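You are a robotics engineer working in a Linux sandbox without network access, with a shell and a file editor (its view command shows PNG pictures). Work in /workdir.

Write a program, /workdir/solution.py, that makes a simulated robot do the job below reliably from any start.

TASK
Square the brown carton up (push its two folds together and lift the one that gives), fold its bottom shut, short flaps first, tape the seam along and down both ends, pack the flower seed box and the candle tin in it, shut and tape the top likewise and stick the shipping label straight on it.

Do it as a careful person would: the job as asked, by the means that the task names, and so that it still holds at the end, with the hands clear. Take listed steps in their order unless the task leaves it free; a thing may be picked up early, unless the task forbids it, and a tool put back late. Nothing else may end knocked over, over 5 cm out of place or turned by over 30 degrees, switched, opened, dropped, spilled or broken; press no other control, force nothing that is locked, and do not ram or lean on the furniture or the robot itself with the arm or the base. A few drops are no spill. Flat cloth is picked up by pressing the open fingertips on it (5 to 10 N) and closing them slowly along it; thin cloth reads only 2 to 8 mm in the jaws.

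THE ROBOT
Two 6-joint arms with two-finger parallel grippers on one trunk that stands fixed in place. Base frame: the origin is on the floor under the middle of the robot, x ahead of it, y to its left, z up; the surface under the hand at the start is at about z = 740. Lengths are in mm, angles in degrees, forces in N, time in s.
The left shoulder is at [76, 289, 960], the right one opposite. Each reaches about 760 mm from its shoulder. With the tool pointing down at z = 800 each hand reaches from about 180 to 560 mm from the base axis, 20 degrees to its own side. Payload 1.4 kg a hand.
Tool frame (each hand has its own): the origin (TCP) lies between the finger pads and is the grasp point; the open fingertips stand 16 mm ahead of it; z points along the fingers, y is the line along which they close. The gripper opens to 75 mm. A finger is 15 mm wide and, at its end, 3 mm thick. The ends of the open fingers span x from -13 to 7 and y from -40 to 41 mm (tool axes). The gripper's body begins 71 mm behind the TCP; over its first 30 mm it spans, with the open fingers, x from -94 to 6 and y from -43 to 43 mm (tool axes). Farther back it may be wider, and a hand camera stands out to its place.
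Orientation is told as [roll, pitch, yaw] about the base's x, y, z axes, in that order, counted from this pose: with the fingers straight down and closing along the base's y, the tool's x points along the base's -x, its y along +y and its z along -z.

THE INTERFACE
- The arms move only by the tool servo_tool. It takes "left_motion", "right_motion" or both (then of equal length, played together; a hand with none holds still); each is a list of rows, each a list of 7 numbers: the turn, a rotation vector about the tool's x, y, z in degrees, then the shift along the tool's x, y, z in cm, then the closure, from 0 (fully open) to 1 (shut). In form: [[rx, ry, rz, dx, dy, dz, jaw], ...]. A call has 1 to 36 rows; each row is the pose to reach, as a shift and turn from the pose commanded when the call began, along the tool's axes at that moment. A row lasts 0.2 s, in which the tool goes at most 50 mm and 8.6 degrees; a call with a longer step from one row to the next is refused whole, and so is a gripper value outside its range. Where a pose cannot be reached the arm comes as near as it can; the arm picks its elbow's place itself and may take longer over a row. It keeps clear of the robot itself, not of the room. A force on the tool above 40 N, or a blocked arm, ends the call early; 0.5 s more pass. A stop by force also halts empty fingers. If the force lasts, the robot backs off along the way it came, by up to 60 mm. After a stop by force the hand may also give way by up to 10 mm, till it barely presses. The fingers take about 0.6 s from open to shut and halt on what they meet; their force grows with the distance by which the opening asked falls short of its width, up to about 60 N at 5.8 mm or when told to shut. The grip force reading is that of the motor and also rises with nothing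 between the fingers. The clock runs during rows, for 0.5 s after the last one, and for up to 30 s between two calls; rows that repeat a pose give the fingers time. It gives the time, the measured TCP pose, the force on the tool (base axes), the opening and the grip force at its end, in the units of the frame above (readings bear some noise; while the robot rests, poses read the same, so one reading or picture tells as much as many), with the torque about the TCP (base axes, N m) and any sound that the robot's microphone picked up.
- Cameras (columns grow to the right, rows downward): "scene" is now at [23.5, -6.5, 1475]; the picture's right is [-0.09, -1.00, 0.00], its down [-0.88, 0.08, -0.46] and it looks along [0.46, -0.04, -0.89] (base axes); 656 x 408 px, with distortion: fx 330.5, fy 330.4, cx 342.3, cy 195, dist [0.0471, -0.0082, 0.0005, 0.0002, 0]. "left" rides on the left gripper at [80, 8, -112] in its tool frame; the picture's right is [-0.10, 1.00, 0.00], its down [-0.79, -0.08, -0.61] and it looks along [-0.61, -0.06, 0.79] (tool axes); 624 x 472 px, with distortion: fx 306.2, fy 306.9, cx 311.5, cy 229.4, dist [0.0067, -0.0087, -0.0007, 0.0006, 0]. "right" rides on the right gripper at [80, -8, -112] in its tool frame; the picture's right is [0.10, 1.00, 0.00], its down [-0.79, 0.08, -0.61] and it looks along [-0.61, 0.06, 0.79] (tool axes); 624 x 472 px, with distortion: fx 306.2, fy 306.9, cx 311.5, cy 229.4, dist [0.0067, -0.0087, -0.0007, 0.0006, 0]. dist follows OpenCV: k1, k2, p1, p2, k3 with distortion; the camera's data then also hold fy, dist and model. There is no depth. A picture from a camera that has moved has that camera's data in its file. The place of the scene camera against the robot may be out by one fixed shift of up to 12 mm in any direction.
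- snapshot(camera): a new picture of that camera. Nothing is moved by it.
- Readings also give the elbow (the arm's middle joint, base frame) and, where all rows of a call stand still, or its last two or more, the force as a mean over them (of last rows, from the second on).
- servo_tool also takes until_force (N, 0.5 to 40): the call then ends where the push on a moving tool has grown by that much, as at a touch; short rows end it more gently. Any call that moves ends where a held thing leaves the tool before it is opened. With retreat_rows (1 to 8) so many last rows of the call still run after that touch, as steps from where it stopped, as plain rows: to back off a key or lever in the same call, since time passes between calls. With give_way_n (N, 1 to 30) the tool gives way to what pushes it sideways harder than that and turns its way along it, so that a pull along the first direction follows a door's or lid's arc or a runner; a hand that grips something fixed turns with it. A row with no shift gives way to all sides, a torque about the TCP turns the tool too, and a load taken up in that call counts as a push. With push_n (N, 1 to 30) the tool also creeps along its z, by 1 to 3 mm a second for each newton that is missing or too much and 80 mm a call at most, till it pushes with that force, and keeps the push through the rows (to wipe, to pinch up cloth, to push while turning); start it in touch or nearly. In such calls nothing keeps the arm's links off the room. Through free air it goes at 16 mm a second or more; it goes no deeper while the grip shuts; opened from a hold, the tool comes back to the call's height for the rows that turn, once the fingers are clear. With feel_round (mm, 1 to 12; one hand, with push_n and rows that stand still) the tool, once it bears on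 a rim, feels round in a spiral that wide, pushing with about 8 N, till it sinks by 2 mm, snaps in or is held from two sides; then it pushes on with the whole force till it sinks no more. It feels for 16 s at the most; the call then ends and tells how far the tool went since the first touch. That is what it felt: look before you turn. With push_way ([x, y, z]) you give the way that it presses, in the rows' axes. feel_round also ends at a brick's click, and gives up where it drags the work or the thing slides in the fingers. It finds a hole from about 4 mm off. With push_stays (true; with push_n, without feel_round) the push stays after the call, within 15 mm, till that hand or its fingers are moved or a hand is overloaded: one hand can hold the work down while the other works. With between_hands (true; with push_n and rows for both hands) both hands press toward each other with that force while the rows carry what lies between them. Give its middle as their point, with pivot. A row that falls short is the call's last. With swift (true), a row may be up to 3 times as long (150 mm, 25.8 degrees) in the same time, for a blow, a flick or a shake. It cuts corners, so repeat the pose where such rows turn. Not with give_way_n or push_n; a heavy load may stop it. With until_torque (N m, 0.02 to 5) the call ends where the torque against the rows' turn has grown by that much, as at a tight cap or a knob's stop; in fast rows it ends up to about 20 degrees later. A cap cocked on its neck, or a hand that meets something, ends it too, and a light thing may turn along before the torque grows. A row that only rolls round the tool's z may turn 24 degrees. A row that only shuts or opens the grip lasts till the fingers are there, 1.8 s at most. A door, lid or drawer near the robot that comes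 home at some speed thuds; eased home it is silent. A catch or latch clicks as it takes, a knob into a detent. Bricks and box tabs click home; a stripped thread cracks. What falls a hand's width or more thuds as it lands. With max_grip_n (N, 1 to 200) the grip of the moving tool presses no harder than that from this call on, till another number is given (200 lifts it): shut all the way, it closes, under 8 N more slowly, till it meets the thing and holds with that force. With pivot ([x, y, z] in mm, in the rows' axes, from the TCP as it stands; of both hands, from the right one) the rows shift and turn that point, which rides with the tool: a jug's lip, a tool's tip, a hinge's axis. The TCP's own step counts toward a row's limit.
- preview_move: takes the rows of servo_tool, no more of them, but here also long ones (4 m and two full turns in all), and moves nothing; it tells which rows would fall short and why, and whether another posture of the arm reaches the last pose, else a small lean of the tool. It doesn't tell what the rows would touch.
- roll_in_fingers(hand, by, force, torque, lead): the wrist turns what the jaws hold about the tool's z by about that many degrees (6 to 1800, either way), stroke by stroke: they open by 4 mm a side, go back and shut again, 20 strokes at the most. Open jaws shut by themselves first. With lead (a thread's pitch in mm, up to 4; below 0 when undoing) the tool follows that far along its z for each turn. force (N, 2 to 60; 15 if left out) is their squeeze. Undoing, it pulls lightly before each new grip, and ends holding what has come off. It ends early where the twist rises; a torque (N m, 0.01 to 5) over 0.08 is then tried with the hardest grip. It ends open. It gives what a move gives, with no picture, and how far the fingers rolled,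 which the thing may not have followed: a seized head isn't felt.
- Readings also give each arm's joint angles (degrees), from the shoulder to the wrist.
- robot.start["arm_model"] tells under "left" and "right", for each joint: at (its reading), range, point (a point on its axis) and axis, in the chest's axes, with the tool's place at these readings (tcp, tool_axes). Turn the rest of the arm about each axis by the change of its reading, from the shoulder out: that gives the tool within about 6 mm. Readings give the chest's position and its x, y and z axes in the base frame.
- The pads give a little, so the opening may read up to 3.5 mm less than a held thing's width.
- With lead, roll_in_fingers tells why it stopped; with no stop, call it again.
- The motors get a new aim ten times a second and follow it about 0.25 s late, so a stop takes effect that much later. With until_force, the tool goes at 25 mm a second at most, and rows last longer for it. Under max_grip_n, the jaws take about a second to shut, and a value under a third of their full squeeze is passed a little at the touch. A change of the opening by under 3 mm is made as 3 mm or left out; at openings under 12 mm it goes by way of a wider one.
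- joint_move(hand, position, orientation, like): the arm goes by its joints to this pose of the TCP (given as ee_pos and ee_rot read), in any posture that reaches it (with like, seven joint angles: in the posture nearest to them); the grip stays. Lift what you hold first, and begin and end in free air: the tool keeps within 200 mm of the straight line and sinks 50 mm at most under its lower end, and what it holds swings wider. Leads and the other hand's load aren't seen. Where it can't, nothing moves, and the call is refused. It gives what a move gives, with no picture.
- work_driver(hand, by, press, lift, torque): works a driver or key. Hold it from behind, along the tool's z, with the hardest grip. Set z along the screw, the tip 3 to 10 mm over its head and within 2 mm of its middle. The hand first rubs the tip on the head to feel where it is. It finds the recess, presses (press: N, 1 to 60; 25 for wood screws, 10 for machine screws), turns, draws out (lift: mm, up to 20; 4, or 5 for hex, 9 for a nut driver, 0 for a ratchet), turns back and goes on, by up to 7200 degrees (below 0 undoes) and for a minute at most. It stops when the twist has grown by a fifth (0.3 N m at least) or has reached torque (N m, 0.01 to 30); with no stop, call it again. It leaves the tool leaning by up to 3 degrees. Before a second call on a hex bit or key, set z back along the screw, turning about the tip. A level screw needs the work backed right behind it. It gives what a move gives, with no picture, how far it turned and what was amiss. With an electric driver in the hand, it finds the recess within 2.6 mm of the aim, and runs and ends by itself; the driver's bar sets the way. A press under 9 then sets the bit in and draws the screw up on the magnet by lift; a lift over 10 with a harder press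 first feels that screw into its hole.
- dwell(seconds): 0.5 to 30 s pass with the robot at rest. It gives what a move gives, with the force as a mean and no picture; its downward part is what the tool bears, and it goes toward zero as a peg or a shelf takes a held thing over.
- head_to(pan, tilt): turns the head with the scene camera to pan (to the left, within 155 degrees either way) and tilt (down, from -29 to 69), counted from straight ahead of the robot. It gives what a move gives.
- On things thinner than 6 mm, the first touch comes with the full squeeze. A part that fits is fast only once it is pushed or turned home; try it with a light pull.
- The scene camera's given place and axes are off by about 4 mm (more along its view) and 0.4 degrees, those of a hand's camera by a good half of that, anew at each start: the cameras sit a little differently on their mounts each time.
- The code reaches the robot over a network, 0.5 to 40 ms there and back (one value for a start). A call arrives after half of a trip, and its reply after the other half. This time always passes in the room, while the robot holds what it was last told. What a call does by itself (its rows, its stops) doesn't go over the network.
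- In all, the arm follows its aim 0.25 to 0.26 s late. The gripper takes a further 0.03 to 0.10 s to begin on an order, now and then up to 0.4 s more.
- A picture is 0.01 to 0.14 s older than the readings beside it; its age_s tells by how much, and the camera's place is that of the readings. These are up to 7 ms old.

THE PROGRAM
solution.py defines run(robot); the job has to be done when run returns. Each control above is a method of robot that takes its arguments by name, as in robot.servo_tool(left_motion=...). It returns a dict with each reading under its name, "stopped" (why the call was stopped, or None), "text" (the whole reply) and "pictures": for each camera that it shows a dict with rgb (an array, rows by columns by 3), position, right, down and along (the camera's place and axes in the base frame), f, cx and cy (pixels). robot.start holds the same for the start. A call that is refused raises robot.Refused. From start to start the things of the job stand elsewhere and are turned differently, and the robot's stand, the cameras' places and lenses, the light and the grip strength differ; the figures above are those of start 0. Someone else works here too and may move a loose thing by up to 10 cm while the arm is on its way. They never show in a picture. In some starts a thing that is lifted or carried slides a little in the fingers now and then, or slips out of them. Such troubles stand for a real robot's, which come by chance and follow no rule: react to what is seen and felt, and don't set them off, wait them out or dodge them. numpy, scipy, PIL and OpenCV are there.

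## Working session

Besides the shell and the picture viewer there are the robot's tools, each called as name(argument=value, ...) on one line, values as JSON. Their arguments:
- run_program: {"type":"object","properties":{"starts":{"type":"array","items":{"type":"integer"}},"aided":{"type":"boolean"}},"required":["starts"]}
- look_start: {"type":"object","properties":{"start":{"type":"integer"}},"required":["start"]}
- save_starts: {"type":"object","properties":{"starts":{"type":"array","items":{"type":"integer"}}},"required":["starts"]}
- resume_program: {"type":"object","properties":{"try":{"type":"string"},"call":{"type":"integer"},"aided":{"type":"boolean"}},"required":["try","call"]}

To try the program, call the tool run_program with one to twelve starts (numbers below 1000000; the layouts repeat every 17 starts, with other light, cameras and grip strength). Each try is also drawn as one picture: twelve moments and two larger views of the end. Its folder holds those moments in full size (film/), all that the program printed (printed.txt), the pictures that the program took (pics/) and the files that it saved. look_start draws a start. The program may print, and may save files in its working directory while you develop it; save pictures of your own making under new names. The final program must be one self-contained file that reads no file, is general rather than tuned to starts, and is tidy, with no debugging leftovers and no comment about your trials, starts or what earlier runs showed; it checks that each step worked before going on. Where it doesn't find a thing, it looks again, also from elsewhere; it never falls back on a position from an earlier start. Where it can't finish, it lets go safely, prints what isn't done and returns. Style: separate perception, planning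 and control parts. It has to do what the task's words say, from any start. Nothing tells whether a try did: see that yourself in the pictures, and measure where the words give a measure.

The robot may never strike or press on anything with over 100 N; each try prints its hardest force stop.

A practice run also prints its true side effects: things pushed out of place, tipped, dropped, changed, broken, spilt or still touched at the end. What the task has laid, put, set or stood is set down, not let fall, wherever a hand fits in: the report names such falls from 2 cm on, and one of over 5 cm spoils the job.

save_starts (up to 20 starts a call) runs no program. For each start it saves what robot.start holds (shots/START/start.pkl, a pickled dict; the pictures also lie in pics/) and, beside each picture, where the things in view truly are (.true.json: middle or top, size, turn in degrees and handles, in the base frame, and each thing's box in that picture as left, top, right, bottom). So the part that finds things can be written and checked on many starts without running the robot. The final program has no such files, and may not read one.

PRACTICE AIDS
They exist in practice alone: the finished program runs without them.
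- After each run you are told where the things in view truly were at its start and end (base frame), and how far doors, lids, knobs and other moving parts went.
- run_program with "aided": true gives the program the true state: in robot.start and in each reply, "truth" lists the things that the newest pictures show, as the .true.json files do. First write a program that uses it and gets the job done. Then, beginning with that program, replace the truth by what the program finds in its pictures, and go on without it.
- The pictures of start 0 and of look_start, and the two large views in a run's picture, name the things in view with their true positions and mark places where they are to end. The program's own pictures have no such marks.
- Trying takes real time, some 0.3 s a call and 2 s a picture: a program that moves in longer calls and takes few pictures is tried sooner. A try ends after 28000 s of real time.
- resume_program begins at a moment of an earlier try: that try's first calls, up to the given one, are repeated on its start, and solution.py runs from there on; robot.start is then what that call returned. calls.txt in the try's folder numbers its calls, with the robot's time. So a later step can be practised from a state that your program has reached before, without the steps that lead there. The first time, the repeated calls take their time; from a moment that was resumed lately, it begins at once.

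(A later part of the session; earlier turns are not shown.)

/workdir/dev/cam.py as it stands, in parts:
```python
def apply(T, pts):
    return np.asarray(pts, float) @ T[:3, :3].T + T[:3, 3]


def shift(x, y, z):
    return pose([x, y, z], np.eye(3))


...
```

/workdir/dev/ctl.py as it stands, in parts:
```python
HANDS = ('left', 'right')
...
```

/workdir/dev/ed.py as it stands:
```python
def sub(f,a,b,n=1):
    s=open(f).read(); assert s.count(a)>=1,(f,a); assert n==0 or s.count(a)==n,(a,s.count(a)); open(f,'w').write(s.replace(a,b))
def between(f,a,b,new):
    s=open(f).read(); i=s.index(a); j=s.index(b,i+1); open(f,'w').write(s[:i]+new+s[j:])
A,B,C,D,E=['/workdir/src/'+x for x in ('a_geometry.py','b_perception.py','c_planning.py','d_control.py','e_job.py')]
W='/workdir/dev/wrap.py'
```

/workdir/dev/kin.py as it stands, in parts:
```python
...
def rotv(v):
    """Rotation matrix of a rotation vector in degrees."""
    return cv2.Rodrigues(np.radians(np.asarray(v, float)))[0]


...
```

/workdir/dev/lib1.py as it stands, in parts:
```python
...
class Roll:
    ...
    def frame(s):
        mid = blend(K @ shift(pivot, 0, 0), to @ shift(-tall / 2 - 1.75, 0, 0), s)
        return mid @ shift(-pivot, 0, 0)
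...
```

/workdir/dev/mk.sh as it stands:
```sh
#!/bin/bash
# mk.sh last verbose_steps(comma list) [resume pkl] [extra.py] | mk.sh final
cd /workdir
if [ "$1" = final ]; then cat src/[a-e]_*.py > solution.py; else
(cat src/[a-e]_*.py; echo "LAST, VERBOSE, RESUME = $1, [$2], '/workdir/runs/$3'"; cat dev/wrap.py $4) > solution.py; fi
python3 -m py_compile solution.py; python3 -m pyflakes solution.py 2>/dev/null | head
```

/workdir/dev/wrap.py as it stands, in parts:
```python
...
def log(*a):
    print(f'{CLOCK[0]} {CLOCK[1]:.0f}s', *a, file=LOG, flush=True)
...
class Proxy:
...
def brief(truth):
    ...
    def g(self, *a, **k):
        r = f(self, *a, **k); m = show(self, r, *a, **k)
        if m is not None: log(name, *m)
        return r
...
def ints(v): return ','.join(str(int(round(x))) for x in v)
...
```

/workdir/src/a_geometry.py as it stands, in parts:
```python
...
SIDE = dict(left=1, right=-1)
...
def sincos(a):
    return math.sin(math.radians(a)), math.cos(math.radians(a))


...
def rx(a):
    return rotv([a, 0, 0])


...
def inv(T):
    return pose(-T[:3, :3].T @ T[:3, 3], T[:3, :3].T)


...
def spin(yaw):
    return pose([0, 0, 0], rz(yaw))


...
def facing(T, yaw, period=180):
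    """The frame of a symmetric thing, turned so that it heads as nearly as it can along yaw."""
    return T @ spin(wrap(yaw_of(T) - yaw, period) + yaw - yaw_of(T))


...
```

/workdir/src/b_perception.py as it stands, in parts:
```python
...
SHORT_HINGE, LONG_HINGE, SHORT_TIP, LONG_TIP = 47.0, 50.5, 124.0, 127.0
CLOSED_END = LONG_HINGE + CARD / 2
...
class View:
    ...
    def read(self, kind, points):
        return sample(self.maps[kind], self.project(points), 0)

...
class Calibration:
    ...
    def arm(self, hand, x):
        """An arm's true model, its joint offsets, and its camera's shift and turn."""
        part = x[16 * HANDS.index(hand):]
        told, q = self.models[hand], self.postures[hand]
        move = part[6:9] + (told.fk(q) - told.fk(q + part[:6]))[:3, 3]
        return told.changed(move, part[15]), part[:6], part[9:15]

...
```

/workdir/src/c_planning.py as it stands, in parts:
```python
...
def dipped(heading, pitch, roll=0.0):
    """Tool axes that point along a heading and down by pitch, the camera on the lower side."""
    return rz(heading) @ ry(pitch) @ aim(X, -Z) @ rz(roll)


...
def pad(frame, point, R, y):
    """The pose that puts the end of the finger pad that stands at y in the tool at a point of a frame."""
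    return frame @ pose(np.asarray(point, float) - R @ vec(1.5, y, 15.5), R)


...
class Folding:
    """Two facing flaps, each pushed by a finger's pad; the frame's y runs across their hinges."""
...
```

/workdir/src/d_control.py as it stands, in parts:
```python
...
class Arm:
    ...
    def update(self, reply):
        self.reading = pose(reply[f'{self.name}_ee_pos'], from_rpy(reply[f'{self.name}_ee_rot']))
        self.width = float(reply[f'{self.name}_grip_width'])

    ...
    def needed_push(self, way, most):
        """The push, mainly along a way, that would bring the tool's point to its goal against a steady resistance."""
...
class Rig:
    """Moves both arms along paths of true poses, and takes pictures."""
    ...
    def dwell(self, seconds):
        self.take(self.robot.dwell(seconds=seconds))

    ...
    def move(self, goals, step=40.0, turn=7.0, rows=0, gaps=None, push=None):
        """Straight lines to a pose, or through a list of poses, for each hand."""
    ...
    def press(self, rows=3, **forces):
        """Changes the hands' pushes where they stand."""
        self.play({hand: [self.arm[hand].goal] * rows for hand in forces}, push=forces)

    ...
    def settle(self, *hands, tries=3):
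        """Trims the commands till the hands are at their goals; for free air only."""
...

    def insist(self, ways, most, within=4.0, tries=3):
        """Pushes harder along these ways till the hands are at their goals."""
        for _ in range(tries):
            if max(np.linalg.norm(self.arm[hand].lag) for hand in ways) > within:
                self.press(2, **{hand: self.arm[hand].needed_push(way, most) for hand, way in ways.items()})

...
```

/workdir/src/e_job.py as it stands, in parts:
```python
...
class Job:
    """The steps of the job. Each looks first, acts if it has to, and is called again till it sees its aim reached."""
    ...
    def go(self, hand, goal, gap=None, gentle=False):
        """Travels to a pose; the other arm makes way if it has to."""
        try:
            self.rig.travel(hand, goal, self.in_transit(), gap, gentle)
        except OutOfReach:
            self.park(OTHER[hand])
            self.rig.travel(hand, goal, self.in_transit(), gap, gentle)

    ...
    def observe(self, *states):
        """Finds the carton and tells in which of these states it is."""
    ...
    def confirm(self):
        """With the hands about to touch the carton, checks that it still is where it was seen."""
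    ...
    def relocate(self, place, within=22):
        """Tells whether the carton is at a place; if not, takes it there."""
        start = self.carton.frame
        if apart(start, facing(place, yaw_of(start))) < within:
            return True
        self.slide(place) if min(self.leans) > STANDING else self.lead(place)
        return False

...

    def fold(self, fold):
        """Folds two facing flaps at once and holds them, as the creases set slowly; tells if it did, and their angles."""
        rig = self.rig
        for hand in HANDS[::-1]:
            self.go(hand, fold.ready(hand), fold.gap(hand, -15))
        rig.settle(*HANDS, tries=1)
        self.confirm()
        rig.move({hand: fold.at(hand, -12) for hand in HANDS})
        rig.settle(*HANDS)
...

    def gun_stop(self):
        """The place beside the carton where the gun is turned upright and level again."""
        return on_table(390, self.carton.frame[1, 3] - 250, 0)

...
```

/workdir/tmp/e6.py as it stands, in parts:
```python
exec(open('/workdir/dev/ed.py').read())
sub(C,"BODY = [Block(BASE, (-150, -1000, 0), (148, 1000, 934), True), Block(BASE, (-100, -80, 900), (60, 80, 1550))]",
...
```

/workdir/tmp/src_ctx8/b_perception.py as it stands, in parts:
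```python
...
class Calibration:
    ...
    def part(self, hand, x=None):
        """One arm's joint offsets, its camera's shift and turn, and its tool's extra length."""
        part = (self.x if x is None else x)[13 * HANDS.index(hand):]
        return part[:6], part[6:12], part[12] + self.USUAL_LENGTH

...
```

```bash
cd /workdir && sed -n 150,513p src/c_planning.py; cat dev/x_fold.py; cat dev/wrap.py
```

```text
    best, (miss, _) = straight, judge(straight)
    random = np.random.default_rng(0)
    for width in (12, 25, 40):
        mean, sigma = straight[1:-1], np.full((4, 6), float(width))
        for turn in range(12):
            if miss < 2 and (turn == 0 or turn > 4):
                break
            noise = 0.7 * random.normal(size=(30, 4, 6)) + 0.7 * random.normal(size=(30, 1, 6))
            ways = np.repeat(straight[None], 30, 0)
            ways[:, 1:-1] = np.clip(mean + sigma * noise, low, high)
            ways[0] = best
            misses, costs = judge(ways)
            order = np.argsort(costs)[:6]
            best, miss = ways[order[0]], misses[order[0]]
            mean, sigma = ways[order, 1:-1].mean(0), 0.5 * sigma + 0.5 * ways[order, 1:-1].std(0)
    return best, miss


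def rows_along(model, way, step, turn):
    """Tool poses, one a row, along a way given by joint angles."""
    fine = np.concatenate([np.linspace(a, b, 20, endpoint=False) for a, b in zip(way, way[1:])] + [way[-1:]])
    T = model.fk(fine)
    turned = np.degrees(np.linalg.norm(np.diff(T[:, :3, :3], axis=0), axis=(1, 2)) / math.sqrt(2))
    effort = np.maximum(np.linalg.norm(np.diff(T[:, :3, 3], axis=0), axis=1) / step, turned / turn)
    effort = np.r_[0, np.cumsum(np.maximum(effort, np.abs(np.diff(fine, axis=0)).max(1) / (1.3 * turn)) + 1e-6)]
    shares = np.linspace(0, 1, math.ceil(1.15 * effort[-1]) + 2)[1:]
    marks = effort[-1] * (shares - 0.08 * np.sin(2 * math.pi * shares))
    return list(model.fk(np.column_stack([np.interp(marks, effort, column) for column in fine.T])))


# Poses of the hands for each piece of work, in the frame of the thing that is worked on.

PARK = dict(left=pose((215, 300, 1000), from_rpy((0, -5, 0))), right=pose((200, -520, 990), from_rpy((0, -5, -50))))
CAMERA, SIGHT = vec(80, 0, -112), unit((-0.3, 0, 0.95))


def dipped(heading, pitch, roll=0.0):
    """Tool axes that point along a heading and down by pitch, the camera on the lower side."""
    return rz(heading) @ ry(pitch) @ aim(X, -Z) @ rz(roll)


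def fingertip(frame, point, R):
    """The pose that puts the tip of the shut fingers at a point of a frame."""
    return frame @ pose(np.asarray(point, float) - R @ vec(1.5, 0, 15), R)


def pad(frame, point, R, y):
    """The pose that puts the end of the finger pad that stands at y in the tool at a point of a frame."""
    return frame @ pose(np.asarray(point, float) - R @ vec(1.5, y, 15.5), R)


def heading_from(arm, point):
    return math.degrees(math.atan2(point[1] - arm.model.foot[1], point[0] - arm.model.foot[0]))


def viewing_poses(arm, target, obstacles, count, distances=(250, 400)):
    """Poses, as different as can be, from which a hand's camera looks at a point without the arm being stretched."""
    random = np.random.default_rng(count)
    heading = heading_from(arm, target)
    poses = []
    for turn, pitch, roll, distance in random.uniform((-60, 45, -80, distances[0]), (60, 88, 80, distances[1]), (600, 4)):
        R = dipped(heading + turn, pitch, roll)
        poses.append(pose(target - distance * R @ SIGHT - R @ CAMERA, R))
    poses = np.array(poses)
    q = arm.model.ik(poses)
    ease = np.minimum(arm.model.margin(q), clearances(arm, q, hand_balls(OPENING), obstacles).min(-1) / 4)
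    ease = np.minimum(ease, q[:, 2] - 50)
    good = np.argsort(-ease)[:max(3 * count, int((ease > 9).sum()))]
    marks = q[good] * (1.5, 1, 1, 0.5, 1, 0.5)
    chosen = [0]
    while len(chosen) < count:
        chosen.append(int(np.linalg.norm(marks[:, None] - marks[chosen], axis=-1).min(1).argmax()))
    return list(poses[good[sorted(chosen, key=lambda i: marks[i, 0])]])


def drag_pose(arm, flat, spot, height, pitch):
    point = apply(flat, (*spot, height))
    return fingertip(BASE, point, dipped(heading_from(arm, point), pitch))


def plan_drag(arms, start, goal, obstacles):
    """The spot and the pitch of each fingertip on the flat carton; the right one alone if the left does not reach it."""
    def touch(hand, spot):
        pitches = (65, 58, 50)
        options = [[drag_pose(arms[hand], frame, spot, z, pitch) for frame in (start, goal) for z in (8, 60)] for pitch in pitches]
        best, ease = best_of(arms[hand], options, (0, 1, 3), 0, obstacles, 8)
        return min(ease, 8), (spot, pitches[best])

    pairs = [(touch('left', (75 - u, -v)), touch('right', (75 + u, v))) for u, v in ((125, 0), (145, 50), (160, 100))]
    (reach, left), (_, right) = max(pairs, key=lambda pair: sum(ease + 0.15 * pitch for ease, (_, pitch) in pair))
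    if reach < 4 and apart(start, goal, 0) > 120:
        return dict(right=touch('right', (75, 0))[1])
    return dict(left=left, right=right)


def stop_pose(flat, u, z, style):
    """The left fingertip as a stop at the fold that stays down."""
    tilt, heading, v = style
    s, c = sincos(tilt)
    return fingertip(flat, (u, v, z), rz(heading) @ aim((s, 0, -c), -Y))


def lift_pose(flat, u, z, tilt=45.0):
    """The right fingertips at the fold that lifts."""
    s, c = sincos(tilt)
    return fingertip(flat, (u, 0, z), aim(rz(-15) @ (-s, 0, -c), rz(-5) @ -Y))


def arc_pose(flat, angle, radius, out=5.0):
    """The right fingertips on the rising wall; past the upright they stand steeper."""
    s, c = sincos(angle)
    return lift_pose(flat, 110 + radius * c + out * s, CARD + radius * s - out * c, min(45, 72 - 0.3 * angle))


def flap_ready(frame, height, lift, depth=96.0):
    """The right hand before the upper flap of a carton whose open end faces the robot."""
    return frame @ pose((-51 - depth, 0, height + lift), ry(24) @ aim(X, -Y))


class Tipping:
    """Tips a carton whose open end faces the robot onto its far end, by the upper flap."""

    def __init__(self, frame, goal, far, height):
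        self.frame, self.far, self.height = frame, far, height
        self.end = goal @ shift(-far - height / 2, 0, 0)

    def at(self, share):
        frame = blend(self.frame, self.end, share)
        hinge = apply(frame @ pose((self.far, 0, 0), ry(90 * share)), (-51 - self.far, 0, self.height))
        R = frame[:3, :3] @ ry(24 + 61 * share)
        return pose(hinge - 51 * R @ X + np.interp(share, (0, 0.3, 0.6), (0, 2, 22)) * Z, R @ aim(X, -Y))


class Folding:
    """Two facing flaps, each pushed by a finger's pad; the frame's y runs across their hinges."""

    def __init__(self, carton, short, upright, leans=(0, 0)):
        self.short, self.leans = short, dict(zip(HANDS, leans))
        self.frame = facing(carton @ spin(90 if short else 0), 0)
        self.half = 110.0 if short else 75.0
        self.hinge = (CLOSED_END if upright else LONG_TIP) + (SHORT_HINGE if short else LONG_HINGE)
        self.end = 158.0 if short else 88.0

    def angle(self, hand, mark):
        """A flap that leans to begin with keeps ahead of the mark."""
        return mark + np.interp(mark, (0, self.end), (self.leans[hand], 0))

    def gap(self, hand, mark):
        """The jaws are wide open while the flap's edge passes the inner finger, then make room for the other hand."""
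        return np.interp(self.angle(hand, mark), *(((90, 125), (40, 10)) if self.short else ((35, 50, 68, 85), (42, 35, 28, 20))))

    def roll(self, angle):
        return np.interp(angle, *(((0, 80, 110, 150), (12, 28, 25, 3)) if self.short else ((0, 35, 57, 88), (12, 19, 38, 28))))

    def way(self, hand, mark):
        return self.frame[:3, :3] @ rx(SIDE[hand] * self.angle(hand, mark)) @ (-SIDE[hand] * Y)

    def at(self, hand, mark):
        side, angle = SIDE[hand], self.angle(hand, mark)
        (s, c), radius = sincos(angle), np.interp(angle, (35, 75), (54 if self.short else 60, 48))
        across = self.half - radius * s + 4 * c - np.interp(angle, (90, 150), (0, 3))
        R = rx(-side * self.roll(angle)) @ dipped(0, 70 if self.short else 58)
        return pad(self.frame, (-8, side * across, self.hinge + radius * c + 4 * s), R, side * self.gap(hand, mark) / 2)

    def ready(self, hand):
        return shift(0, 0, 35) @ self.at(hand, -15)

    def key_poses(self, hand):
        return [self.ready(hand)] + [self.at(hand, mark) for mark in np.linspace(-12, self.end, 6)]


def flap_grips(upright, leans):
    """Grips from above on the standing long flaps, in the carton's frame."""
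    hinge = (CLOSED_END if upright else LONG_TIP) + LONG_HINGE
    return [pose((0, side * SHORT / 2, hinge), rx(side * lean)) @ pose((0, 0, 56), dipped(heading, pitch))
            for (side, lean), heading, pitch in product(zip((1, -1), leans), (0, 180), (60, 70, 80, 90)) if lean <= STANDING]


STANDING = 20.0
OFF_FLAP = np.array([pose((0, 0, -38), rx(a) @ ry(b)) @ shift(0, 0, -16) for a, b in ((0, 0), (14, 0), (-14, 0), (0, 20), (0, -20))])


def pads(carton, x, z, tilt, out=0.0):
    """A pad of each hand on a long wall; the other fingers pass before the near end."""
    pitch = ry(np.interp(tilt, (35, 80), (42, 82)))
    return {hand: pad(carton, (x, side * (78.3 + out), z), pitch @ rz(-side * 42) @ aim(X, -Z), side * OPENING / 2)
            for hand, side in SIDE.items()}


TUMBLE = ((-88, 115, 35), (-88, 140, 38), (-88, 180, 48), (-88, 220, 62), (-80, 245, 75), (-20, 235, 80), (25, 210, 80), (25, 197, 80))

GUN_GRIP = pose((-52, -16.5, 22), dipped(0, 55))
HANDLE_GRIPS = np.array([pose((x, -16.5, 24 + abs(roll) / 6), rx(roll) @ dipped(heading, pitch)) for roll in (0, 10, -10, 22, -22)
                         for x, heading, pitch in [*product((-60, -95, -130), (0,), (55, 70, 40, 85)), (-115, 180, 70), (-115, 180, 85)]])
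GUN_BALLS = np.array([(x, -16.5, 29, 18) for x in (-140, -115, -90)] + [(105, -30, 29, 32), (141, -51, 15, 16), (141, -51, 43, 16)]
                     + [(39 + 30 * sincos(a)[0], 8 + 30 * sincos(a)[1], 29, 34) for a in range(0, 360, 60)], float)


def carried_balls(grip, balls):
    """Balls given in a thing's frame, in the frame of the tool that holds it with this grip."""
    return np.c_[apply(inv(grip), balls[:, :3]), balls[:, 3]]


GUN_IN_HAND = np.vstack([hand_balls(21), carried_balls(GUN_GRIP, GUN_BALLS)])


def gun_pose(carton, grip, x, z, slope, y=0.0):
    """The gun upright in the plane of the seam, its roller at (x, y, z) and its handle sloping up toward the robot."""
    R = ry(slope) @ rx(90)
    return carton @ pose(vec(x, y, z) - R @ ROLLER, R) @ grip


def slid_grip(grip, aside):
    """The grip that explains a roller which is that far to the side, by a small shift and a turn in the fingers."""
    slide = np.clip(aside / 2, -6, 6)
    turn = pose((0, 0, 0), ry(-math.degrees((aside - slide) / (ROLLER[0] - grip[0, 3]))))
    return inv(shift(*grip[:3, 3] + slide * Z) @ turn @ shift(*-grip[:3, 3])) @ grip


def straddle_pose(carton, hold, x, y, z):
    """The open left hand with a fingertip on each long flap; a hold is a place on the seam, a heading and a pitch."""
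    return fingertip(carton, (hold[0] + x, y, z), dipped(*hold[1:]))


FIRST_HOLD, SECOND_HOLD = (-32, -35, 46), (58, -65, 40)
FAR_SLOPE, NEAR_SLOPE = 70.0, 44.0


def top_slope(x):
    return np.interp(x, (-76, -56, 56, 112), (NEAR_SLOPE + 3, NEAR_SLOPE + 5, FAR_SLOPE - 4, FAR_SLOPE))


def taping_key_poses(carton, upright):
    top = SHUT_TOP[upright]
    right = [(142, -50, FAR_SLOPE), (127, 16, FAR_SLOPE), (56, 9, top_slope(56)), (-56, 9, top_slope(-56)), (-133, 16, NEAR_SLOPE),
             (-133, -17, NEAR_SLOPE), (-123, -60, NEAR_SLOPE), (-140, -55, NEAR_SLOPE + 8)]
    return dict(right=[gun_pose(carton, GUN_GRIP, x, top + z, slope) for x, z, slope in right],
                left=[straddle_pose(carton, hold, 0, 0, top + z) for hold, z in ((FIRST_HOLD, 70), (FIRST_HOLD, 0), (SECOND_HOLD, 0))])


def reach_in(frame, u, v, z, lean, roll):
    """A hand from above that closes along the frame's y; it leans toward -x, and then toward -y."""
    return frame @ pose((u, v, z), rx(roll) @ ry(-lean) @ aim(-Z, -X))


class Item:
    """A thing to be packed: how it is found and held, and its way into the carton."""

    def __init__(self, name, shape, find, size, headings, force, off_middle, way):
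        self.name, self.shape, self.find, self.size = name, shape, find, size
        self.headings, self.force, self.off_middle, self.way = headings, force, off_middle, way
        self.lean = way[-1][3]
        self.frame, self.packed = None, False

    def block(self):
        return Block(self.frame, (-self.size[0] / 2, -self.size[1] / 2, 0), (self.size[0] / 2, self.size[1] / 2, self.size[2]))

    def grips(self, leans, rolls):
        """Grips in the thing's frame, with their lean and roll."""
        return [(reach_in(spin(heading), self.off_middle, 0, 32, lean, roll), lean, roll)
                for heading, lean, roll in product(self.headings, leans, rolls)]

    def balls(self):
        reach = (self.size[0] - self.size[1]) / 2
        return np.array([(x, 0, 21, self.size[1] / 2 + 6) for x in (-reach, 0, reach)])


def make_items():
    """Both go side by side into the carton's middle, where the short flaps can be bent down past them."""
    box = [(14, 15, 240, 28, 4), (14, 18, 170, 16, 8), (14, 24, 125, 10, 12), (16, 33, 85, 8, 18), (17, 42, 43, 8, 19)]
    tin = [(14, -5, 240, 26, 0), (14, -10, 170, 16, -1), (15, -15, 120, 11, -4), (17, -18, 85, 9, -6), (17, -18, 39, 8, -6)]
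    return [Item('flower seed box', box_shape, find_box, (85, 42, 40), (0, 180), 12, 19, box),
            Item('candle tin', tin_shape, find_tin, (55, 55, 42), range(0, 360, 15), 15, 0, tin)]


def above(grip):
    """The pose from which a grip is looked at and made."""
    return shift(0, 0, 25) @ grip @ shift(0, 0, -52)


LABEL_STYLES = list(product((1, -1), (0, 12, -12, 24, -24)))
PEEL = ((-5, 10), (-15, 20), (-30, 40), (-45, 70), (-50, 130))


def label_pose(frame, x, z, pitch, style):
    """A hand that closes up and down, at a point of a frame under the label's near edge."""
    camera_side, swing = style
    return frame @ pose((x, 0, z), ry(pitch) @ rz(swing) @ aim(X, camera_side * Y))


def label_spot(carton, hand):
    """Where the label's middle is to be: on this hand's half of the carton's top."""
    return facing(carton, 0) @ shift(0, 25 * SIDE[hand], SHUT_TOP[True])


def dab_poses(arm, label, obstacles):
    """A fingertip on each of the points at which the label is pressed down."""
    points = ((35, 0), (10, 0), (-15, 0), (-42, 22), (-42, -22), (45, -22), (45, 22))
    options = np.array([[fingertip(label, (*p, 0), dipped(-70 * SIDE[arm.name], pitch)) for p in points] for pitch in (62, 55, 48)])
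    return options[best_of(arm, shift(0, 0, 40) @ options, (0, 1, 2), 0, obstacles)[0]]


def plan_label(arms, feeder, carton, obstacles):
    """The comfort, the hand and its style with which the label is best taken and laid."""
    edge, plans = feeder @ shift(-57, 0, FEEDER_TOP), []
    for hand, arm in arms.items():
        over = label_spot(carton, hand) @ shift(-49, 0, 0)
        taking = np.array([[label_pose(edge, *p, style) for p in ((-33, 75, 45), (-24, 7, 30), (0, 5, 27), (*PEEL[-1], 30))] for style in LABEL_STYLES])
        laying = np.array([[label_pose(over, x, z, 30, style) for x, z in ((0, 95), (0, 17), (-35, 17))] for style in LABEL_STYLES])
        ease = np.minimum(comfort(arm, taking, hand_balls(26), [*obstacles, *BODY, carton_block(carton, SHUT_TOP[True])]).min(1),
                          comfort(arm, laying, hand_balls(0), [*obstacles, MAST, carton_block(carton, SHUT_TOP[True] - 6)]).min(1))
        plans += [(min(e, 12) - 0.1 * abs(style[1]) + SIDE[hand], hand, style) for e, style in zip(ease, LABEL_STYLES)]
    return max(plans)


def choose_place(arms, table, obstacles, preferred, nearer, yaws, footprint, key_poses):
    """The place on the table where the carton has room and both arms reach what is to be done there."""
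    steps = np.array(list(product(range(-nearer, 61, 10), range(-80, 81, 10), yaws)), float)
    frames = np.array([on_table(*(preferred + step)) for step in steps])
    points = np.einsum('fij,nj->fni', frames[:, :3, :3], footprint) + frames[:, None, :3, 3]
    edge = table.from_edge(points)
    inland = np.where(table.room(points) < edge - 6, table.room(points), 99)
    worth = 2 * np.minimum(inland - 22, 0).min(1) + 40 * (np.mean(edge > 0, 1) - 1) - np.linalg.norm(steps * (0.05, 0.04, 0.1), axis=1)
    for hand, poses, balls in key_poses:
        ease = comfort(arms[hand], frames[:, None] @ np.array(poses), balls, obstacles).min(1)
        worth += np.minimum(ease, 8) + 3 * np.minimum(ease, 3)
    return frames[worth.argmax()]


def patch(low, high):
    """Points on the table that fill a rectangle."""
    xs, ys = (np.linspace(a, b, int((b - a) / 25) + 2) for a, b in zip(low, high))
    return np.array([(x, y, 0) for x in xs for y in ys])


class Places:
    """Where the carton is to be for each piece of work."""

    def __init__(self, arms, table, obstacles, items):
        def choose(preferred, yaws, footprint, *key_poses, nearer=60):
            return choose_place(arms, table, obstacles, vec(*preferred), nearer, yaws, footprint, key_poses)

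        def folding(yaw, short, upright):
            fold = Folding(spin(yaw), short, upright)
            return [(hand, [spin(-yaw) @ T for T in fold.key_poses(hand)], hand_balls(30)) for hand in HANDS]

        def taping(upright):
            poses = taping_key_poses(BASE, upright)
            return [('left', poses['left'], hand_balls(OPENING)), ('right', poses['right'], GUN_IN_HAND)]

        carton = patch((-115, -80), (115, 80))
        lifting = [lift_pose(BASE, 280, 0), arc_pose(BASE, 90, 143), arc_pose(BASE, 137, 143)]
        self.flat = choose((405, -115, -90), range(-20, 21, 5), np.vstack([patch((-112, -127), (262, 127)), patch((-150, -20), (295, 20))]),
                           ('right', lifting, hand_balls(7)), ('left', [stop_pose(BASE, -150, 3, (40, 15, -10))], hand_balls(0)), nearer=10)
        self.bottom_across = choose((400, -125, -90), (0,), carton, *folding(-90, True, False))
        self.bottom_along = choose((410, -130, 0), (0,), carton, *folding(0, False, False), *taping(False),
                                   *[(hand, [pads(BASE, *p)[hand] for p in TUMBLE], hand_balls(OPENING)) for hand in HANDS])
        self.top_across = choose((385, -70, -90), (-8, 0, 8), carton, *folding(-90, True, True),
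                                 ('left', [reach_in(BASE, *p) for item in items for p in item.way], hand_balls(50)))
        self.top_along = choose((420, -110, 0), range(0, 21, 4), carton, *folding(0, False, True), *taping(True))
        self.busy_to = max(self.flat[1, 3] + 250, self.top_across[1, 3] + 185)


_play, _fold = Rig.play, Job.fold
FOLD = [None]
def play(g, paths, *a, **k):
    r = _play(g, paths, *a, **k)
    f = FOLD[0]
    if f and len(paths) == 2:
        t = g.robot._r.snapshot(camera='scene')['truth']; F = inv(f.frame @ shift(0, 0, f.hinge))
        if len(paths['left']) > 2: t = t + g.robot._r.snapshot(camera='left')['truth']
        log('PAD', *[f"{h[0]} {ints(apply(F @ g.arm[h].pose, (1.5, SIDE[h] * g.arm[h].width / 2, 15.5)))} lag {ints(g.arm[h].lag)} ff {ints(g.arm[h].push)} w{g.arm[h].width:.0f} |" for h in HANDS], brief(t))
    return r
Rig.play = play
def fold(j, f):
    FOLD[0] = f
    try: return _fold(j, f)
    finally: FOLD[0] = None
Job.fold = fold
def attempt(self, step):
    for _ in range(TIMES):
        if step(): return True
Job.attempt = attempt
TIMES = 1


# ---- dev wrapper
import pickle, os, time, traceback
np.set_printoptions(precision=1, suppress=True, linewidth=200)
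LOG = open('log.txt', 'w')
def log(*a):
    print(f'{CLOCK[0]} {CLOCK[1]:.0f}s', *a, file=LOG, flush=True)
CLOCK = [0, 0.0]
TRUTH = {}
class Proxy:
    def __init__(s, robot): s._r = robot; s.start = robot.start; s.Refused = robot.Refused
    def __getattr__(s, n):
        f = getattr(s._r, n)
        def call(**k):
            r = f(**k); CLOCK[0] += 1
            if 'time_s' in r: CLOCK[1] = r['time_s']
            if n == 'preview_move' and 'fall short' in r['text']: log('SHORT', r['text'][:170])
            if r.get('stopped'): log('STOP', r['stopped'][:150])
            if r.get('heard') and r['heard'] not in ('rip', 'snap'): log('HEARD', r['heard'])
            if n == 'snapshot':
                TRUTH.update({t['name']: t for t in r.get('truth') or []}); s.last = r
                if k['camera'] == 'scene' and r.get('truth'): log('   pic', brief(r['truth']))
            if n == 'servo_tool':
                s.forces = {h: np.array(r[h + '_force']) for h in HANDS}
                for h in HANDS:
                    if np.linalg.norm(s.forces[h]) > 28: log('FORCE', h, ints(s.forces[h]), 'at', ints(r[h + '_ee_pos']), 'q', ints(r[h + '_joint angles']))
            return r
        return call
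def brief(truth):
    out = {}
    for t in truth:
        n = t['name']
        if 'now' in t:
            k = ''.join(x[0] for x in n.split()[2:4]).upper().replace('W', 'w'); v = t['now']
            if k == 'Bw': v = 180 - v
            if k[1] == 'w': k = 'w'
            if abs(v) > 1.5: out[k] = f'{k}={v:.0f}'
        elif n == 'brown carton': out['~'] = f"c{[int(x) for x in t['centre']]} y{t['yaw']:.0f} t{t['tilt']}"
    return ' '.join(out[k] for k in sorted(out))
def true_of(name):
    t = TRUTH.get(name)
    return vec(*t['centre'][:2], t['yaw']) if t else None
def traced(cls, name, show):
    f = getattr(cls, name)
    def g(self, *a, **k):
        r = f(self, *a, **k); m = show(self, r, *a, **k)
        if m is not None: log(name, *m)
        return r
    setattr(cls, name, g)
traced(Job, 'find', lambda j, r, name, *a, **k: (name, place_of(r.frame), np.round(r.extra), f'q{r.quality:.2f}', *(['true', true_of(name)] if name in TRUTH else [])))
traced(Job, 'approach', lambda j, r, hand, name, *a: (hand, name, place_of(r)))
traced(Job, 'observe', lambda j, r, *a: (r,) if len(a) > 1 else None)
traced(Rig, 'held_up', lambda g, r, hand, by: (ints(g.arm[hand].lag),))
traced(Rig, 'grip', lambda g, r, hand, f: (hand, r))
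traced(Rig, 'insist', lambda g, r, ways, *a, **k: [f'{g.arm[h].push @ w:.0f}N {g.arm[h].lag @ w:.0f}/{ints(g.arm[h].lag)}' for h, w in ways.items()])
traced(Calibration, 'extended', lambda _, r, *a: (lambda c: (c.places[-1] - true_of('brown carton') if TRUTH else c.places[-1], ''.join(n[0] for n in r[1]), 'L', c.x[:6], c.x[6:9], round(c.x[15], 1), 'R', c.x[16:22], c.x[22:25], round(c.x[31], 1), round(c.x[38], 3)))(r[0]))
traced(Job, 'plan_places', lambda j, r: ([place_of(getattr(j.places, k)).round().astype(int).tolist() for k in ('flat', 'bottom_across', 'bottom_along', 'top_across', 'top_along')],))
traced(Job, 'best_grip', lambda j, r, hand, item, *a: (hand, item.name, round(r[1], 1)))
traced(Taping, 'roll', lambda t, r, x, z, *a, **k: (round(x), z, (t.roller() - [0, 0, t.top]).round(), ''.join(w[0] for w in r)))
_find_label, _plan_label = find_label, plan_label
def find_label(v, f):
    r = _find_label(v, f); log('label', place_of(r), 'z', round(r[2, 3] - TABLE, 1)); return r
_refine, _tape_length, _find_roller = refine, tape_length, find_roller
def tape_length(*a):
    r = _tape_length(*a); log('tape length', round(r - LONG)); return r
def find_roller(*a):
    r = _find_roller(*a); log('roller off', r); return r
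def refine(*a, **k):
    r = _refine(*a, **k)
    import sys
    if sys._getframe(1).f_code.co_name in ('confirm', 'approach', 'descend', 'find_roller'): log('  refit', f'q{r.quality:.2f} d{apart(r.frame, a[2]):.0f}')
    return r
STEP = [0]
def ints(v): return ','.join(str(int(round(x))) for x in v)
traced(Rig, 'play', lambda g, r, paths, *a, **k: [f"{h[0].upper()} {ints(apply(g.arm[h].pose, g.arm[h].point))} lag {ints(g.arm[h].lag)} F {ints(g.robot.forces[h])} |" for h in paths] if STEP[0] in VERBOSE else None)
def touch(g, r, paths, *a, **k):
    tips = {h: apply(g.arm[h].goal, (1.5, 0, 15))[2] - TABLE for h in paths}
    if len(paths) == 2 and max(tips.values()) < 2 and g.left.push[2] < -1.5:
        return ['TOUCH'] + [(apply(g.arm[h].pose, (1.5, 0, 15)) - apply(g.arm[h].goal, (1.5, 0, 15)) * (1, 1, 0) - TABLE * Z) for h in HANDS]
traced(Rig, 'play', touch)
_settle = Rig.settle
def settle(g, *hs, **k):
    try: _settle(g, *hs, **k)
    except Trouble: log('settle', *[(h, ints(g.arm[h].goal[:3, 3]), 'lag', ints(g.arm[h].lag), ints(g.arm[h].q - g.arm[h].offset)) for h in hs]); raise
Rig.settle = settle
_print = print
def print(*a, **k):
    if 'file' not in k: log('!!', *a)
    _print(*a, **k)
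class Pick(pickle.Pickler):
    def persistent_id(s, o):
        if isinstance(o, Proxy): return 'robot'
        if callable(o) and getattr(o, '__name__', '') in globals() and not isinstance(o, type): return o.__name__
        if isinstance(o, type) and globals().get(o.__name__) is o: return o.__name__
        if isinstance(o, View): return 'None'
def run(robot):
    robot = Proxy(robot); first = 0
    if robot.start['time_s'] > 0.5:
        class Un(pickle.Unpickler):
            def persistent_load(s, n): return robot if n == 'robot' else None if n == 'None' else globals()[n]
        first, CLOCK[:], job = Un(open(RESUME, 'rb')).load()
        fresh = make_items()
        for a, b in zip(job.items, fresh): a.way, a.lean, a.force, a.off_middle = b.way, b.lean, b.force, b.off_middle
        if first <= 6: job.rig.calibration.tips = {}
        job.rest = dict(PARK)
        job.__dict__.setdefault('clutter', []); job.__dict__.setdefault('short_leans', (0, 0)); job.__dict__.setdefault('label_pressed', False)
        if 'fixup' in globals(): fixup(job)
    else:
        job = Job(robot)
    steps = job.steps()
    for i, (name, step) in list(enumerate(steps))[first:LAST]:
        Pick(open(f'state{i}.pkl', 'wb')).dump((i, CLOCK, job))
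        STEP[0] = i; log('== step', i, name); _print(f'[{i}:{CLOCK[0]}]', end=' ')
        try:
            if not job.attempt(step):
                print('not done:', name); return
        except Exception:
            print(traceback.format_exc()[-700:]); return
    Pick(open(f'state{i + 1}.pkl', 'wb')).dump((i + 1, CLOCK, job))
    print('end', CLOCK)
```

```bash
cd /workdir && cp -r src src_ctx12 && cat > tmp/e.py <<'EOF'
exec(open('/workdir/dev/ed.py').read())
between(C,'class Folding:','def flap_grips','''class Folding:
    """Two facing flaps and a finger's pad at each; the frame's y runs across their hinges.

    A hand's role is to push its flap over, to back the carton at the foot of its flap, or to hold its flap down.
    """

    def __init__(self, carton, short, upright, leans=(0, 0)):
        self.short, self.leans, self.roles = short, dict(zip(HANDS, leans)), dict.fromkeys(HANDS, 'push')
        self.frame = facing(carton @ spin(90 if short else 0), 0)
        self.half = 110.0 if short else 75.0
        self.hinge = (CLOSED_END if upright else LONG_TIP) + (SHORT_HINGE if short else LONG_HINGE)
        self.marks = (0, 20, 35, 50, 65, *((90, 115, 140, 158) if short else (88,)))

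    def angle(self, hand, mark):
        """A flap that leans to begin with keeps ahead of the mark."""
        return mark + np.interp(mark, (0, self.marks[-1]), (self.leans[hand], 0))

    def touch(self, hand, mark):
        """The flap's angle, the pad's distance from the hinge, the hand's outward lean and the jaws' opening."""
        if self.roles[hand] == 'back':
            return self.leans[hand] + 2 * min(mark, 0), 25, 12, 42
        if self.roles[hand] == 'hold':
            return 89, 40, np.interp(mark, (40, 75), (12, 28)), 10
        angle = self.angle(hand, mark)
        return (angle, np.interp(angle, (35, 75), (54 if self.short else 58, 48)), np.interp(angle, (0, 80, 110, 150), (12, 28, 25, 3)),
                np.interp(angle, (90, 125) if self.short else (68, 105), (42, 10)))

    def gap(self, hand, mark):
        return self.touch(hand, mark)[3]

    def at(self, hand, mark):
        side, (angle, radius, lean, gap) = SIDE[hand], self.touch(hand, mark)
        s, c = sincos(angle)
        across = self.half - radius * s + 4 * c - np.interp(angle, (90, 150), (0, 3))
        R = rx(-side * lean) @ dipped(0, 70 if self.short else 58)
        return pad(self.frame, (-8, side * across, self.hinge + radius * c + 4 * s), R, side * gap / 2)

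    def way(self, hand, mark):
        return self.frame[:3, :3] @ rx(SIDE[hand] * self.angle(hand, mark)) @ (-SIDE[hand] * Y)

    def balanced(self, pushes):
        """Adds the push with which a hand that backs or holds keeps the carton in place."""
        against = -sum(pushes.values()) @ self.frame[:3, 1] * self.frame[:3, 1]
        helping = dict(back=0.85 * against, hold=0.6 * against - 13 * Z)
        return {hand: pushes[hand] if hand in pushes else helping[role] for hand, role in self.roles.items()}

    def ready(self, hand):
        return shift(0, 0, 35) @ self.at(hand, -15)

    def key_poses(self, hand):
        return [self.ready(hand)] + [self.at(hand, mark) for mark in np.linspace(-12, self.marks[-1], 6)]


''')
between(E,'    def fold(self, fold):','    def gun_stop(self','''    def bend(self, fold, **roles):
        """Pushes flaps over step by step, harder where a hand stays behind; gives the angle at which they stuck, if they did."""
        rig = self.rig
        fold.roles.update(roles)
        pushing = [hand for hand in HANDS if fold.roles[hand] == 'push']
        for mark in (-8, 0):
            rig.move({hand: fold.at(hand, mark) for hand in HANDS}, 12, rows=2, gaps={hand: fold.gap(hand, mark) for hand in HANDS},
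                     push=fold.balanced(dict.fromkeys(pushing, 0 * Z)))
        pushes = {hand: (4.5 if fold.short else 7) * fold.way(hand, 0) for hand in pushing}
        for begin, end in zip(fold.marks, fold.marks[1:]):
            marks = np.linspace(begin, end, int((end - begin) / 5) + 1)[1:]
            ways = {hand: fold.way(hand, end) for hand in pushing}
            pushes = {hand: rotv(SIDE[hand] * (end - begin) * fold.frame[:3, 0]) @ pushes[hand] for hand in pushing}
            rig.play(*[{hand: [part(hand, mark) for mark in marks] for hand in HANDS} for part in (fold.at, fold.gap)], fold.balanced(pushes))
            rig.insist(ways, 9 if fold.short else 12, fold.balanced)
            pushes = {hand: rig.arm[hand].push for hand in pushing}
            behind = max(rig.arm[hand].lag @ ways[hand] for hand in pushing)
            if behind > (22 if end > 150 else 14):
                back = {hand: fold.at(hand, min(end - behind, 35)) for hand in HANDS}
                rig.move(back, 8, rows=5, gaps=dict.fromkeys(pushing, 35), push=dict.fromkeys(HANDS, 0 * Z))
                rig.move({hand: shift(0, 0, 50 if hand in pushing else 75) @ back[hand] for hand in HANDS}, 12)
                return end - behind

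    def fold(self, short, upright, leans):
        """Folds the short flaps together or the long ones in turn, and holds them a while, as the creases set slowly.

        Tells whether it did, and how far the flaps should lean now.
        """
        rig = self.rig
        fold, plain = Folding(self.carton.frame, short, upright, leans), Folding(self.carton.frame, short, upright)
        for hand in HANDS[::-1]:
            self.go(hand, fold.ready(hand), fold.gap(hand, -15))
        rig.settle(*HANDS, tries=1)
        self.confirm()
        rig.move({hand: fold.at(hand, -12) for hand in HANDS})
        rig.settle(*HANDS)
        second, first = sorted(HANDS, key=fold.leans.get)
        for roles in [{}] if short else [{second: 'back'}, {first: 'hold', second: 'push'}]:
            stuck = self.bend(fold, **roles)
            if stuck is not None:
                return False, [max(0.6 * (fold.touch(hand, stuck)[0] - 8), fold.leans[hand]) for hand in HANDS]
        rig.dwell(20 if short else 6)
        rig.play({hand: [plain.at(hand, mark) for mark in np.linspace(fold.marks[-1], 70, 9)[1:]] for hand in HANDS},
                 dict.fromkeys(HANDS, 10), dict.fromkeys(HANDS, 0 * Z))
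        rig.move({hand: plain.ready(hand) for hand in HANDS}, 20)
        return True, (70, 70) if short else (48, 48)

    def fold_end(self, upright):
        self.observe('upright' if upright else 'inverted')
        across, along = (self.places.top_across, self.places.top_along) if upright else (self.places.bottom_across, self.places.bottom_along)
        if min(self.flaps) > 45 and min(self.leans) > 25:
            self.short_leans, self.strips = (0, 0), 0
            return True
        if not self.flaps[0]:
            if self.relocate(across):
                done, self.short_leans = self.fold(True, upright, np.minimum(self.short_leans, 70))
                self.flaps = (88 * done, 0, 0)
        elif self.relocate(along):
            _, leans = self.fold(False, upright, self.leans)
            self.flaps = (88, *leans) if max(leans) > 10 else (0, 0, 0)
        return False

''')
sub(D,'''    def insist(self, ways, most, within=4.0, tries=3):
        """Pushes harder along these ways till the hands are at their goals."""
        for _ in range(tries):
            if max(np.linalg.norm(self.arm[hand].lag) for hand in ways) > within:
                self.press(2, **{hand: self.arm[hand].needed_push(way, most) for hand, way in ways.items()})''','''    def insist(self, ways, most, balanced=dict):
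        """Pushes harder along these ways till the hands are at their goals."""
        for _ in range(3):
            if max(np.linalg.norm(self.arm[hand].lag) for hand in ways) > 4:
                self.press(2, **balanced({hand: self.arm[hand].needed_push(way, most) for hand, way in ways.items()}))''')
EOF
python3 tmp/e.py
cat > dev/x_fold.py <<'EOF'
_play, _bend = Rig.play, Job.bend
FOLD = [None]
def play(g, paths, *a, **k):
    r = _play(g, paths, *a, **k)
    f = FOLD[0]
    if f and len(paths) == 2:
        t = g.robot._r.snapshot(camera='scene')['truth']; F = inv(f.frame @ shift(0, 0, f.hinge))
        log('PAD', *[f"{h[0]} {ints(apply(F @ g.arm[h].pose, (1.5, SIDE[h] * g.arm[h].width / 2, 15.5)))} lag {ints(g.arm[h].lag)} ff {ints(g.arm[h].push)} w{g.arm[h].width:.0f} |" for h in HANDS], brief(t))
    return r
Rig.play = play
def bend(j, f, **k):
    FOLD[0] = f
    try: return _bend(j, f, **k)
    finally: FOLD[0] = None
Job.bend = bend
def attempt(self, step):
    for _ in range(TIMES):
        if step(): return True
Job.attempt = attempt
TIMES = 5
EOF
grep -n "leans\|extra" src/b_perception.py | head -30; dev/rl.sh 087_start55 9 | head -60; cat dev/rl.sh dev/lg.sh
```

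```text
232:    def __init__(self, frame, extra, quality, pixels=0.0):
233:        self.frame, self.extra, self.quality, self.pixels = frame, extra, quality, pixels
236:def refine(view, shape, frame, extra=(), spread=(), margin=40.0):
238:    start, scale = np.r_[0.0, 0.0, 0.0, extra], np.r_[8.0, 8.0, 5.0, spread]
239:    match = Match(view, lambda: shape(*extra), frame, margin)
240:    fixed = shape(*extra)
245:        return shape(*x[3:]) if len(extra) else fixed, frame @ pose((x[0], x[1], 0), rz(x[2]))
291:def find_carton(view, shape, near, yaws, extra, spread):
293:    layers = shape(*extra)
300:    fits = [refine(view, shape, refine(view, lambda: layers, frame).frame, extra, spread) for frame in tries]
302:    return refine(view, shape, best.frame, best.extra, spread)
333:        seen = refine(view, shape, seen.frame, seen.extra, (8,))
334:    return shift(0, 0, seen.extra[0]) @ seen.frame if seen.quality > 0.6 and abs(seen.extra[0]) < 20 else feeder
512:    tool's extra length. Then the head camera's shift and turn, and the share of the hands' moves that is read.
trouble: the left hand is held up by something;trouble: the left hand is held up by something;trouble: the right hand is held up by something;trouble: the right hand is held up by something;trouble: the right hand is held up by something;not done: fold the bottom shut;

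#!/bin/bash
/workdir/dev/lg.sh $1 $2 $2 | grep -E ' roll |!!' | awk '{$1="";$2="";$3=""; print}' | sed -E 's/^ +//; s/ \[/[/; s/-0([] ])/0\1/g' | tr '\n' ';' | cut -c1-${3:-2600}; echo
#!/bin/bash
# lg.sh run [from step] [to step]: compact log
awk -v a="${2:-0}" -v b="${3:-99}" '/== step/{s=$5} s>=a && s<=b' /workdir/runs/$1*/log.txt | sed -E 's/ +/ /g; s/\[ /[/g; s/\. / /g; s/\.\]/]/g' | awk '{k=$0; sub(/^[0-9]+ [0-9]+s /,"",k); if(k!=p) print; p=k}' | cut -c1-200
```

```bash
cd /workdir && cat runs/087_start55/printed.txt | head -3; dev/mk.sh 10 "" 087_start55/state9.pkl dev/x_fold.py
```

```text
[0:0] [1:6] [2:51] [3:51] [4:88] [5:88] [6:110] [7:155] [8:202] [9:222] trouble: the left hand is held up by something
trouble: the left hand is held up by something
trouble: the right hand is held up by something
```

resume_program(try="087_start55", call=222, aided=true)

```text
start 55: the program ran to its end; ended at 452 s after 159 calls; force stops 0; side effects: wo carton back bottom is still touched; wo carton front bottom is still touched; picture: runs/088_start55/film.png
truly, at the start (base frame, mm): brown carton middle [399.0, -160.0, 742.0], turned -95.0 degrees; flower seed box middle [315.0, 69.0, 760.0], turned 167.0 degrees; brown carton inside top [355.0, -156.0, 818.0], turned -95.0 degrees; candle tin middle [388.0, 216.0, 761.0], turned 12.0 degrees; shipping label middle [567.0, 91.0, 815.0], turned -122.0 degrees; brown carton left bottom flap middle [318.0, -117.0, 748.0], turned to 0.0 degrees (shut 90.0, open 0.0); brown carton front bottom flap middle [311.0, -152.0, 742.0], turned to 0.0 degrees (shut 90.0, open 0.0); brown carton left wall middle [402.0, -125.0, 748.0], turned to 2.0 degrees (shut 90.0, open 0.0); brown carton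 back bottom flap middle [297.0, -301.0, 751.0], turned to 0.0 degrees (shut 90.0, open 0.0); brown carton back wall middle [385.0, -310.0, 751.0], turned to 178.0 degrees (shut 90.0, open 0.0); brown carton left top flap middle [487.0, -133.0, 748.0], turned to 0.0 degrees (shut 90.0, open 0.0); brown carton front top flap middle [488.0, -169.0, 742.0], turned to 0.0 degrees (shut 90.0, open 0.0); spare tape roll middle [385.0, 355.0, 764.0], turned -90.0 degrees; label feeder middle [589.0, 77.0, 777.0], turned -122.0 degrees; brown carton back top flap middle [473.0, -318.0, 751.0], turned to 0.0 degrees (shut 90.0, open 0.0); spare printer roll middle [605.0, 325.0, 780.0], turned -90.0 degrees
truly, at the end (base frame, mm): brown carton middle [437.0, -58.0, 866.0], turned -178.0 degrees; flower seed box middle [287.0, 178.0, 760.0], turned -179.0 degrees; brown carton inside top [439.0, -135.0, 911.0], turned -178.0 degrees; candle tin middle [388.0, 216.0, 761.0], turned 12.0 degrees; shipping label middle [567.0, 91.0, 815.0], turned -122.0 degrees; brown carton back bottom flap middle [437.0, -174.0, 922.0], turned to 82.8 degrees (shut 90.0, open 0.0); brown carton front bottom flap middle [437.0, -59.0, 955.0], turned to 1.1 degrees (shut 90.0, open 0.0); brown carton right bottom flap middle [364.0, -138.0, 914.0], turned to 89.4 degrees (shut 90.0, open 0.0); brown carton left bottom flap middle [511.0, -132.0, 914.0], turned to 89.1 degrees (shut 90.0, open 0.0); brown carton back wall middle [439.0, -212.0, 866.0], turned to 91.3 degrees (shut 90.0, open 0.0); brown carton right wall middle [326.0, -138.0, 866.0], turned to 88.7 degrees (shut 90.0, open 0.0); brown carton left wall middle [550.0, -132.0, 866.0], turned to 88.7 degrees (shut 90.0, open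 0.0); brown carton back top flap middle [438.0, -211.0, 778.0], turned to 0.9 degrees (shut 90.0, open 0.0); brown carton right top flap middle [326.0, -138.0, 782.0], turned to -0.0 degrees (shut 90.0, open 0.0); brown carton front top flap middle [437.0, -58.0, 778.0], turned to -0.7 degrees (shut 90.0, open 0.0); brown carton left top flap middle [549.0, -132.0, 782.0], turned to 1.2 degrees (shut 90.0, open 0.0)
truly, parts that move: brown carton left bottom flap turns from 90 (shut) to 0 (open) degrees: 0 at the start, 0 to 146.4 on the way, 89.1 at the end; brown carton front bottom flap turns from 90 (shut) to 0 (open) degrees: 0 at the start, -0.5 to 10.1 on the way, 1.1 at the end; brown carton left wall turns from 90 (shut) to 0 (open) degrees: 2 at the start, 2 to 135 on the way, 88.7 at the end; brown carton back bottom flap turns from 90 (shut) to 0 (open) degrees: 0 at the start, -14.4 to 90.3 on the way, 82.8 at the end; brown carton back wall turns from 90 (shut) to 0 (open) degrees: 178 at the start, 45 to 178 on the way, 91.3 at the end; brown carton left top flap turns from 90 (shut) to 0 (open) degrees: 0 at the start, 0 to 7 on the way, 1.2 at the end; brown carton front top flap turns from 90 (shut) to 0 (open) degrees: 0 at the start, -1.5 to 4.4 on the way, -0.7 at the end; brown carton back top flap turns from 90 (shut) to 0 (open) degrees: 0 at the start, -3.4 to 6 on the way, 0.9 at the end
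[9:222] nd].goal] * rows for hand in forces}, push=forces)
    ~~~~~~~~~^^^^^^^^^^^^^^^^^^^^^^^^^^^^^^^^^^^^^^^^^^^^^^^^^^^^^^^^^^^^^^^^^^^^^^
  File "solution.py", line 2657, in play
    r = _play(g, paths, *a, **k)
  File "solution.py", line 2579, in g
    r = f(self, *a, **k); m = show(self, r, *a, **k)
  File "solution.py", line 2579, in g
    r = f(self, *a, **k); m = show(self, r, *a, **k)
  File "solution.py", line 1529, in play
    self.send(commands, opening, **options)
    ~~~~~~~~~^^^^^^^^^^^^^^^^^^^^^^^^^^^^^^
  File "solution.py", line 1499, in send
    raise Trouble(stopped.split(';')[0])
<run_path>.Trouble: stopped in row 3 (left hand): the arm was blocked (hand on something outside)
```

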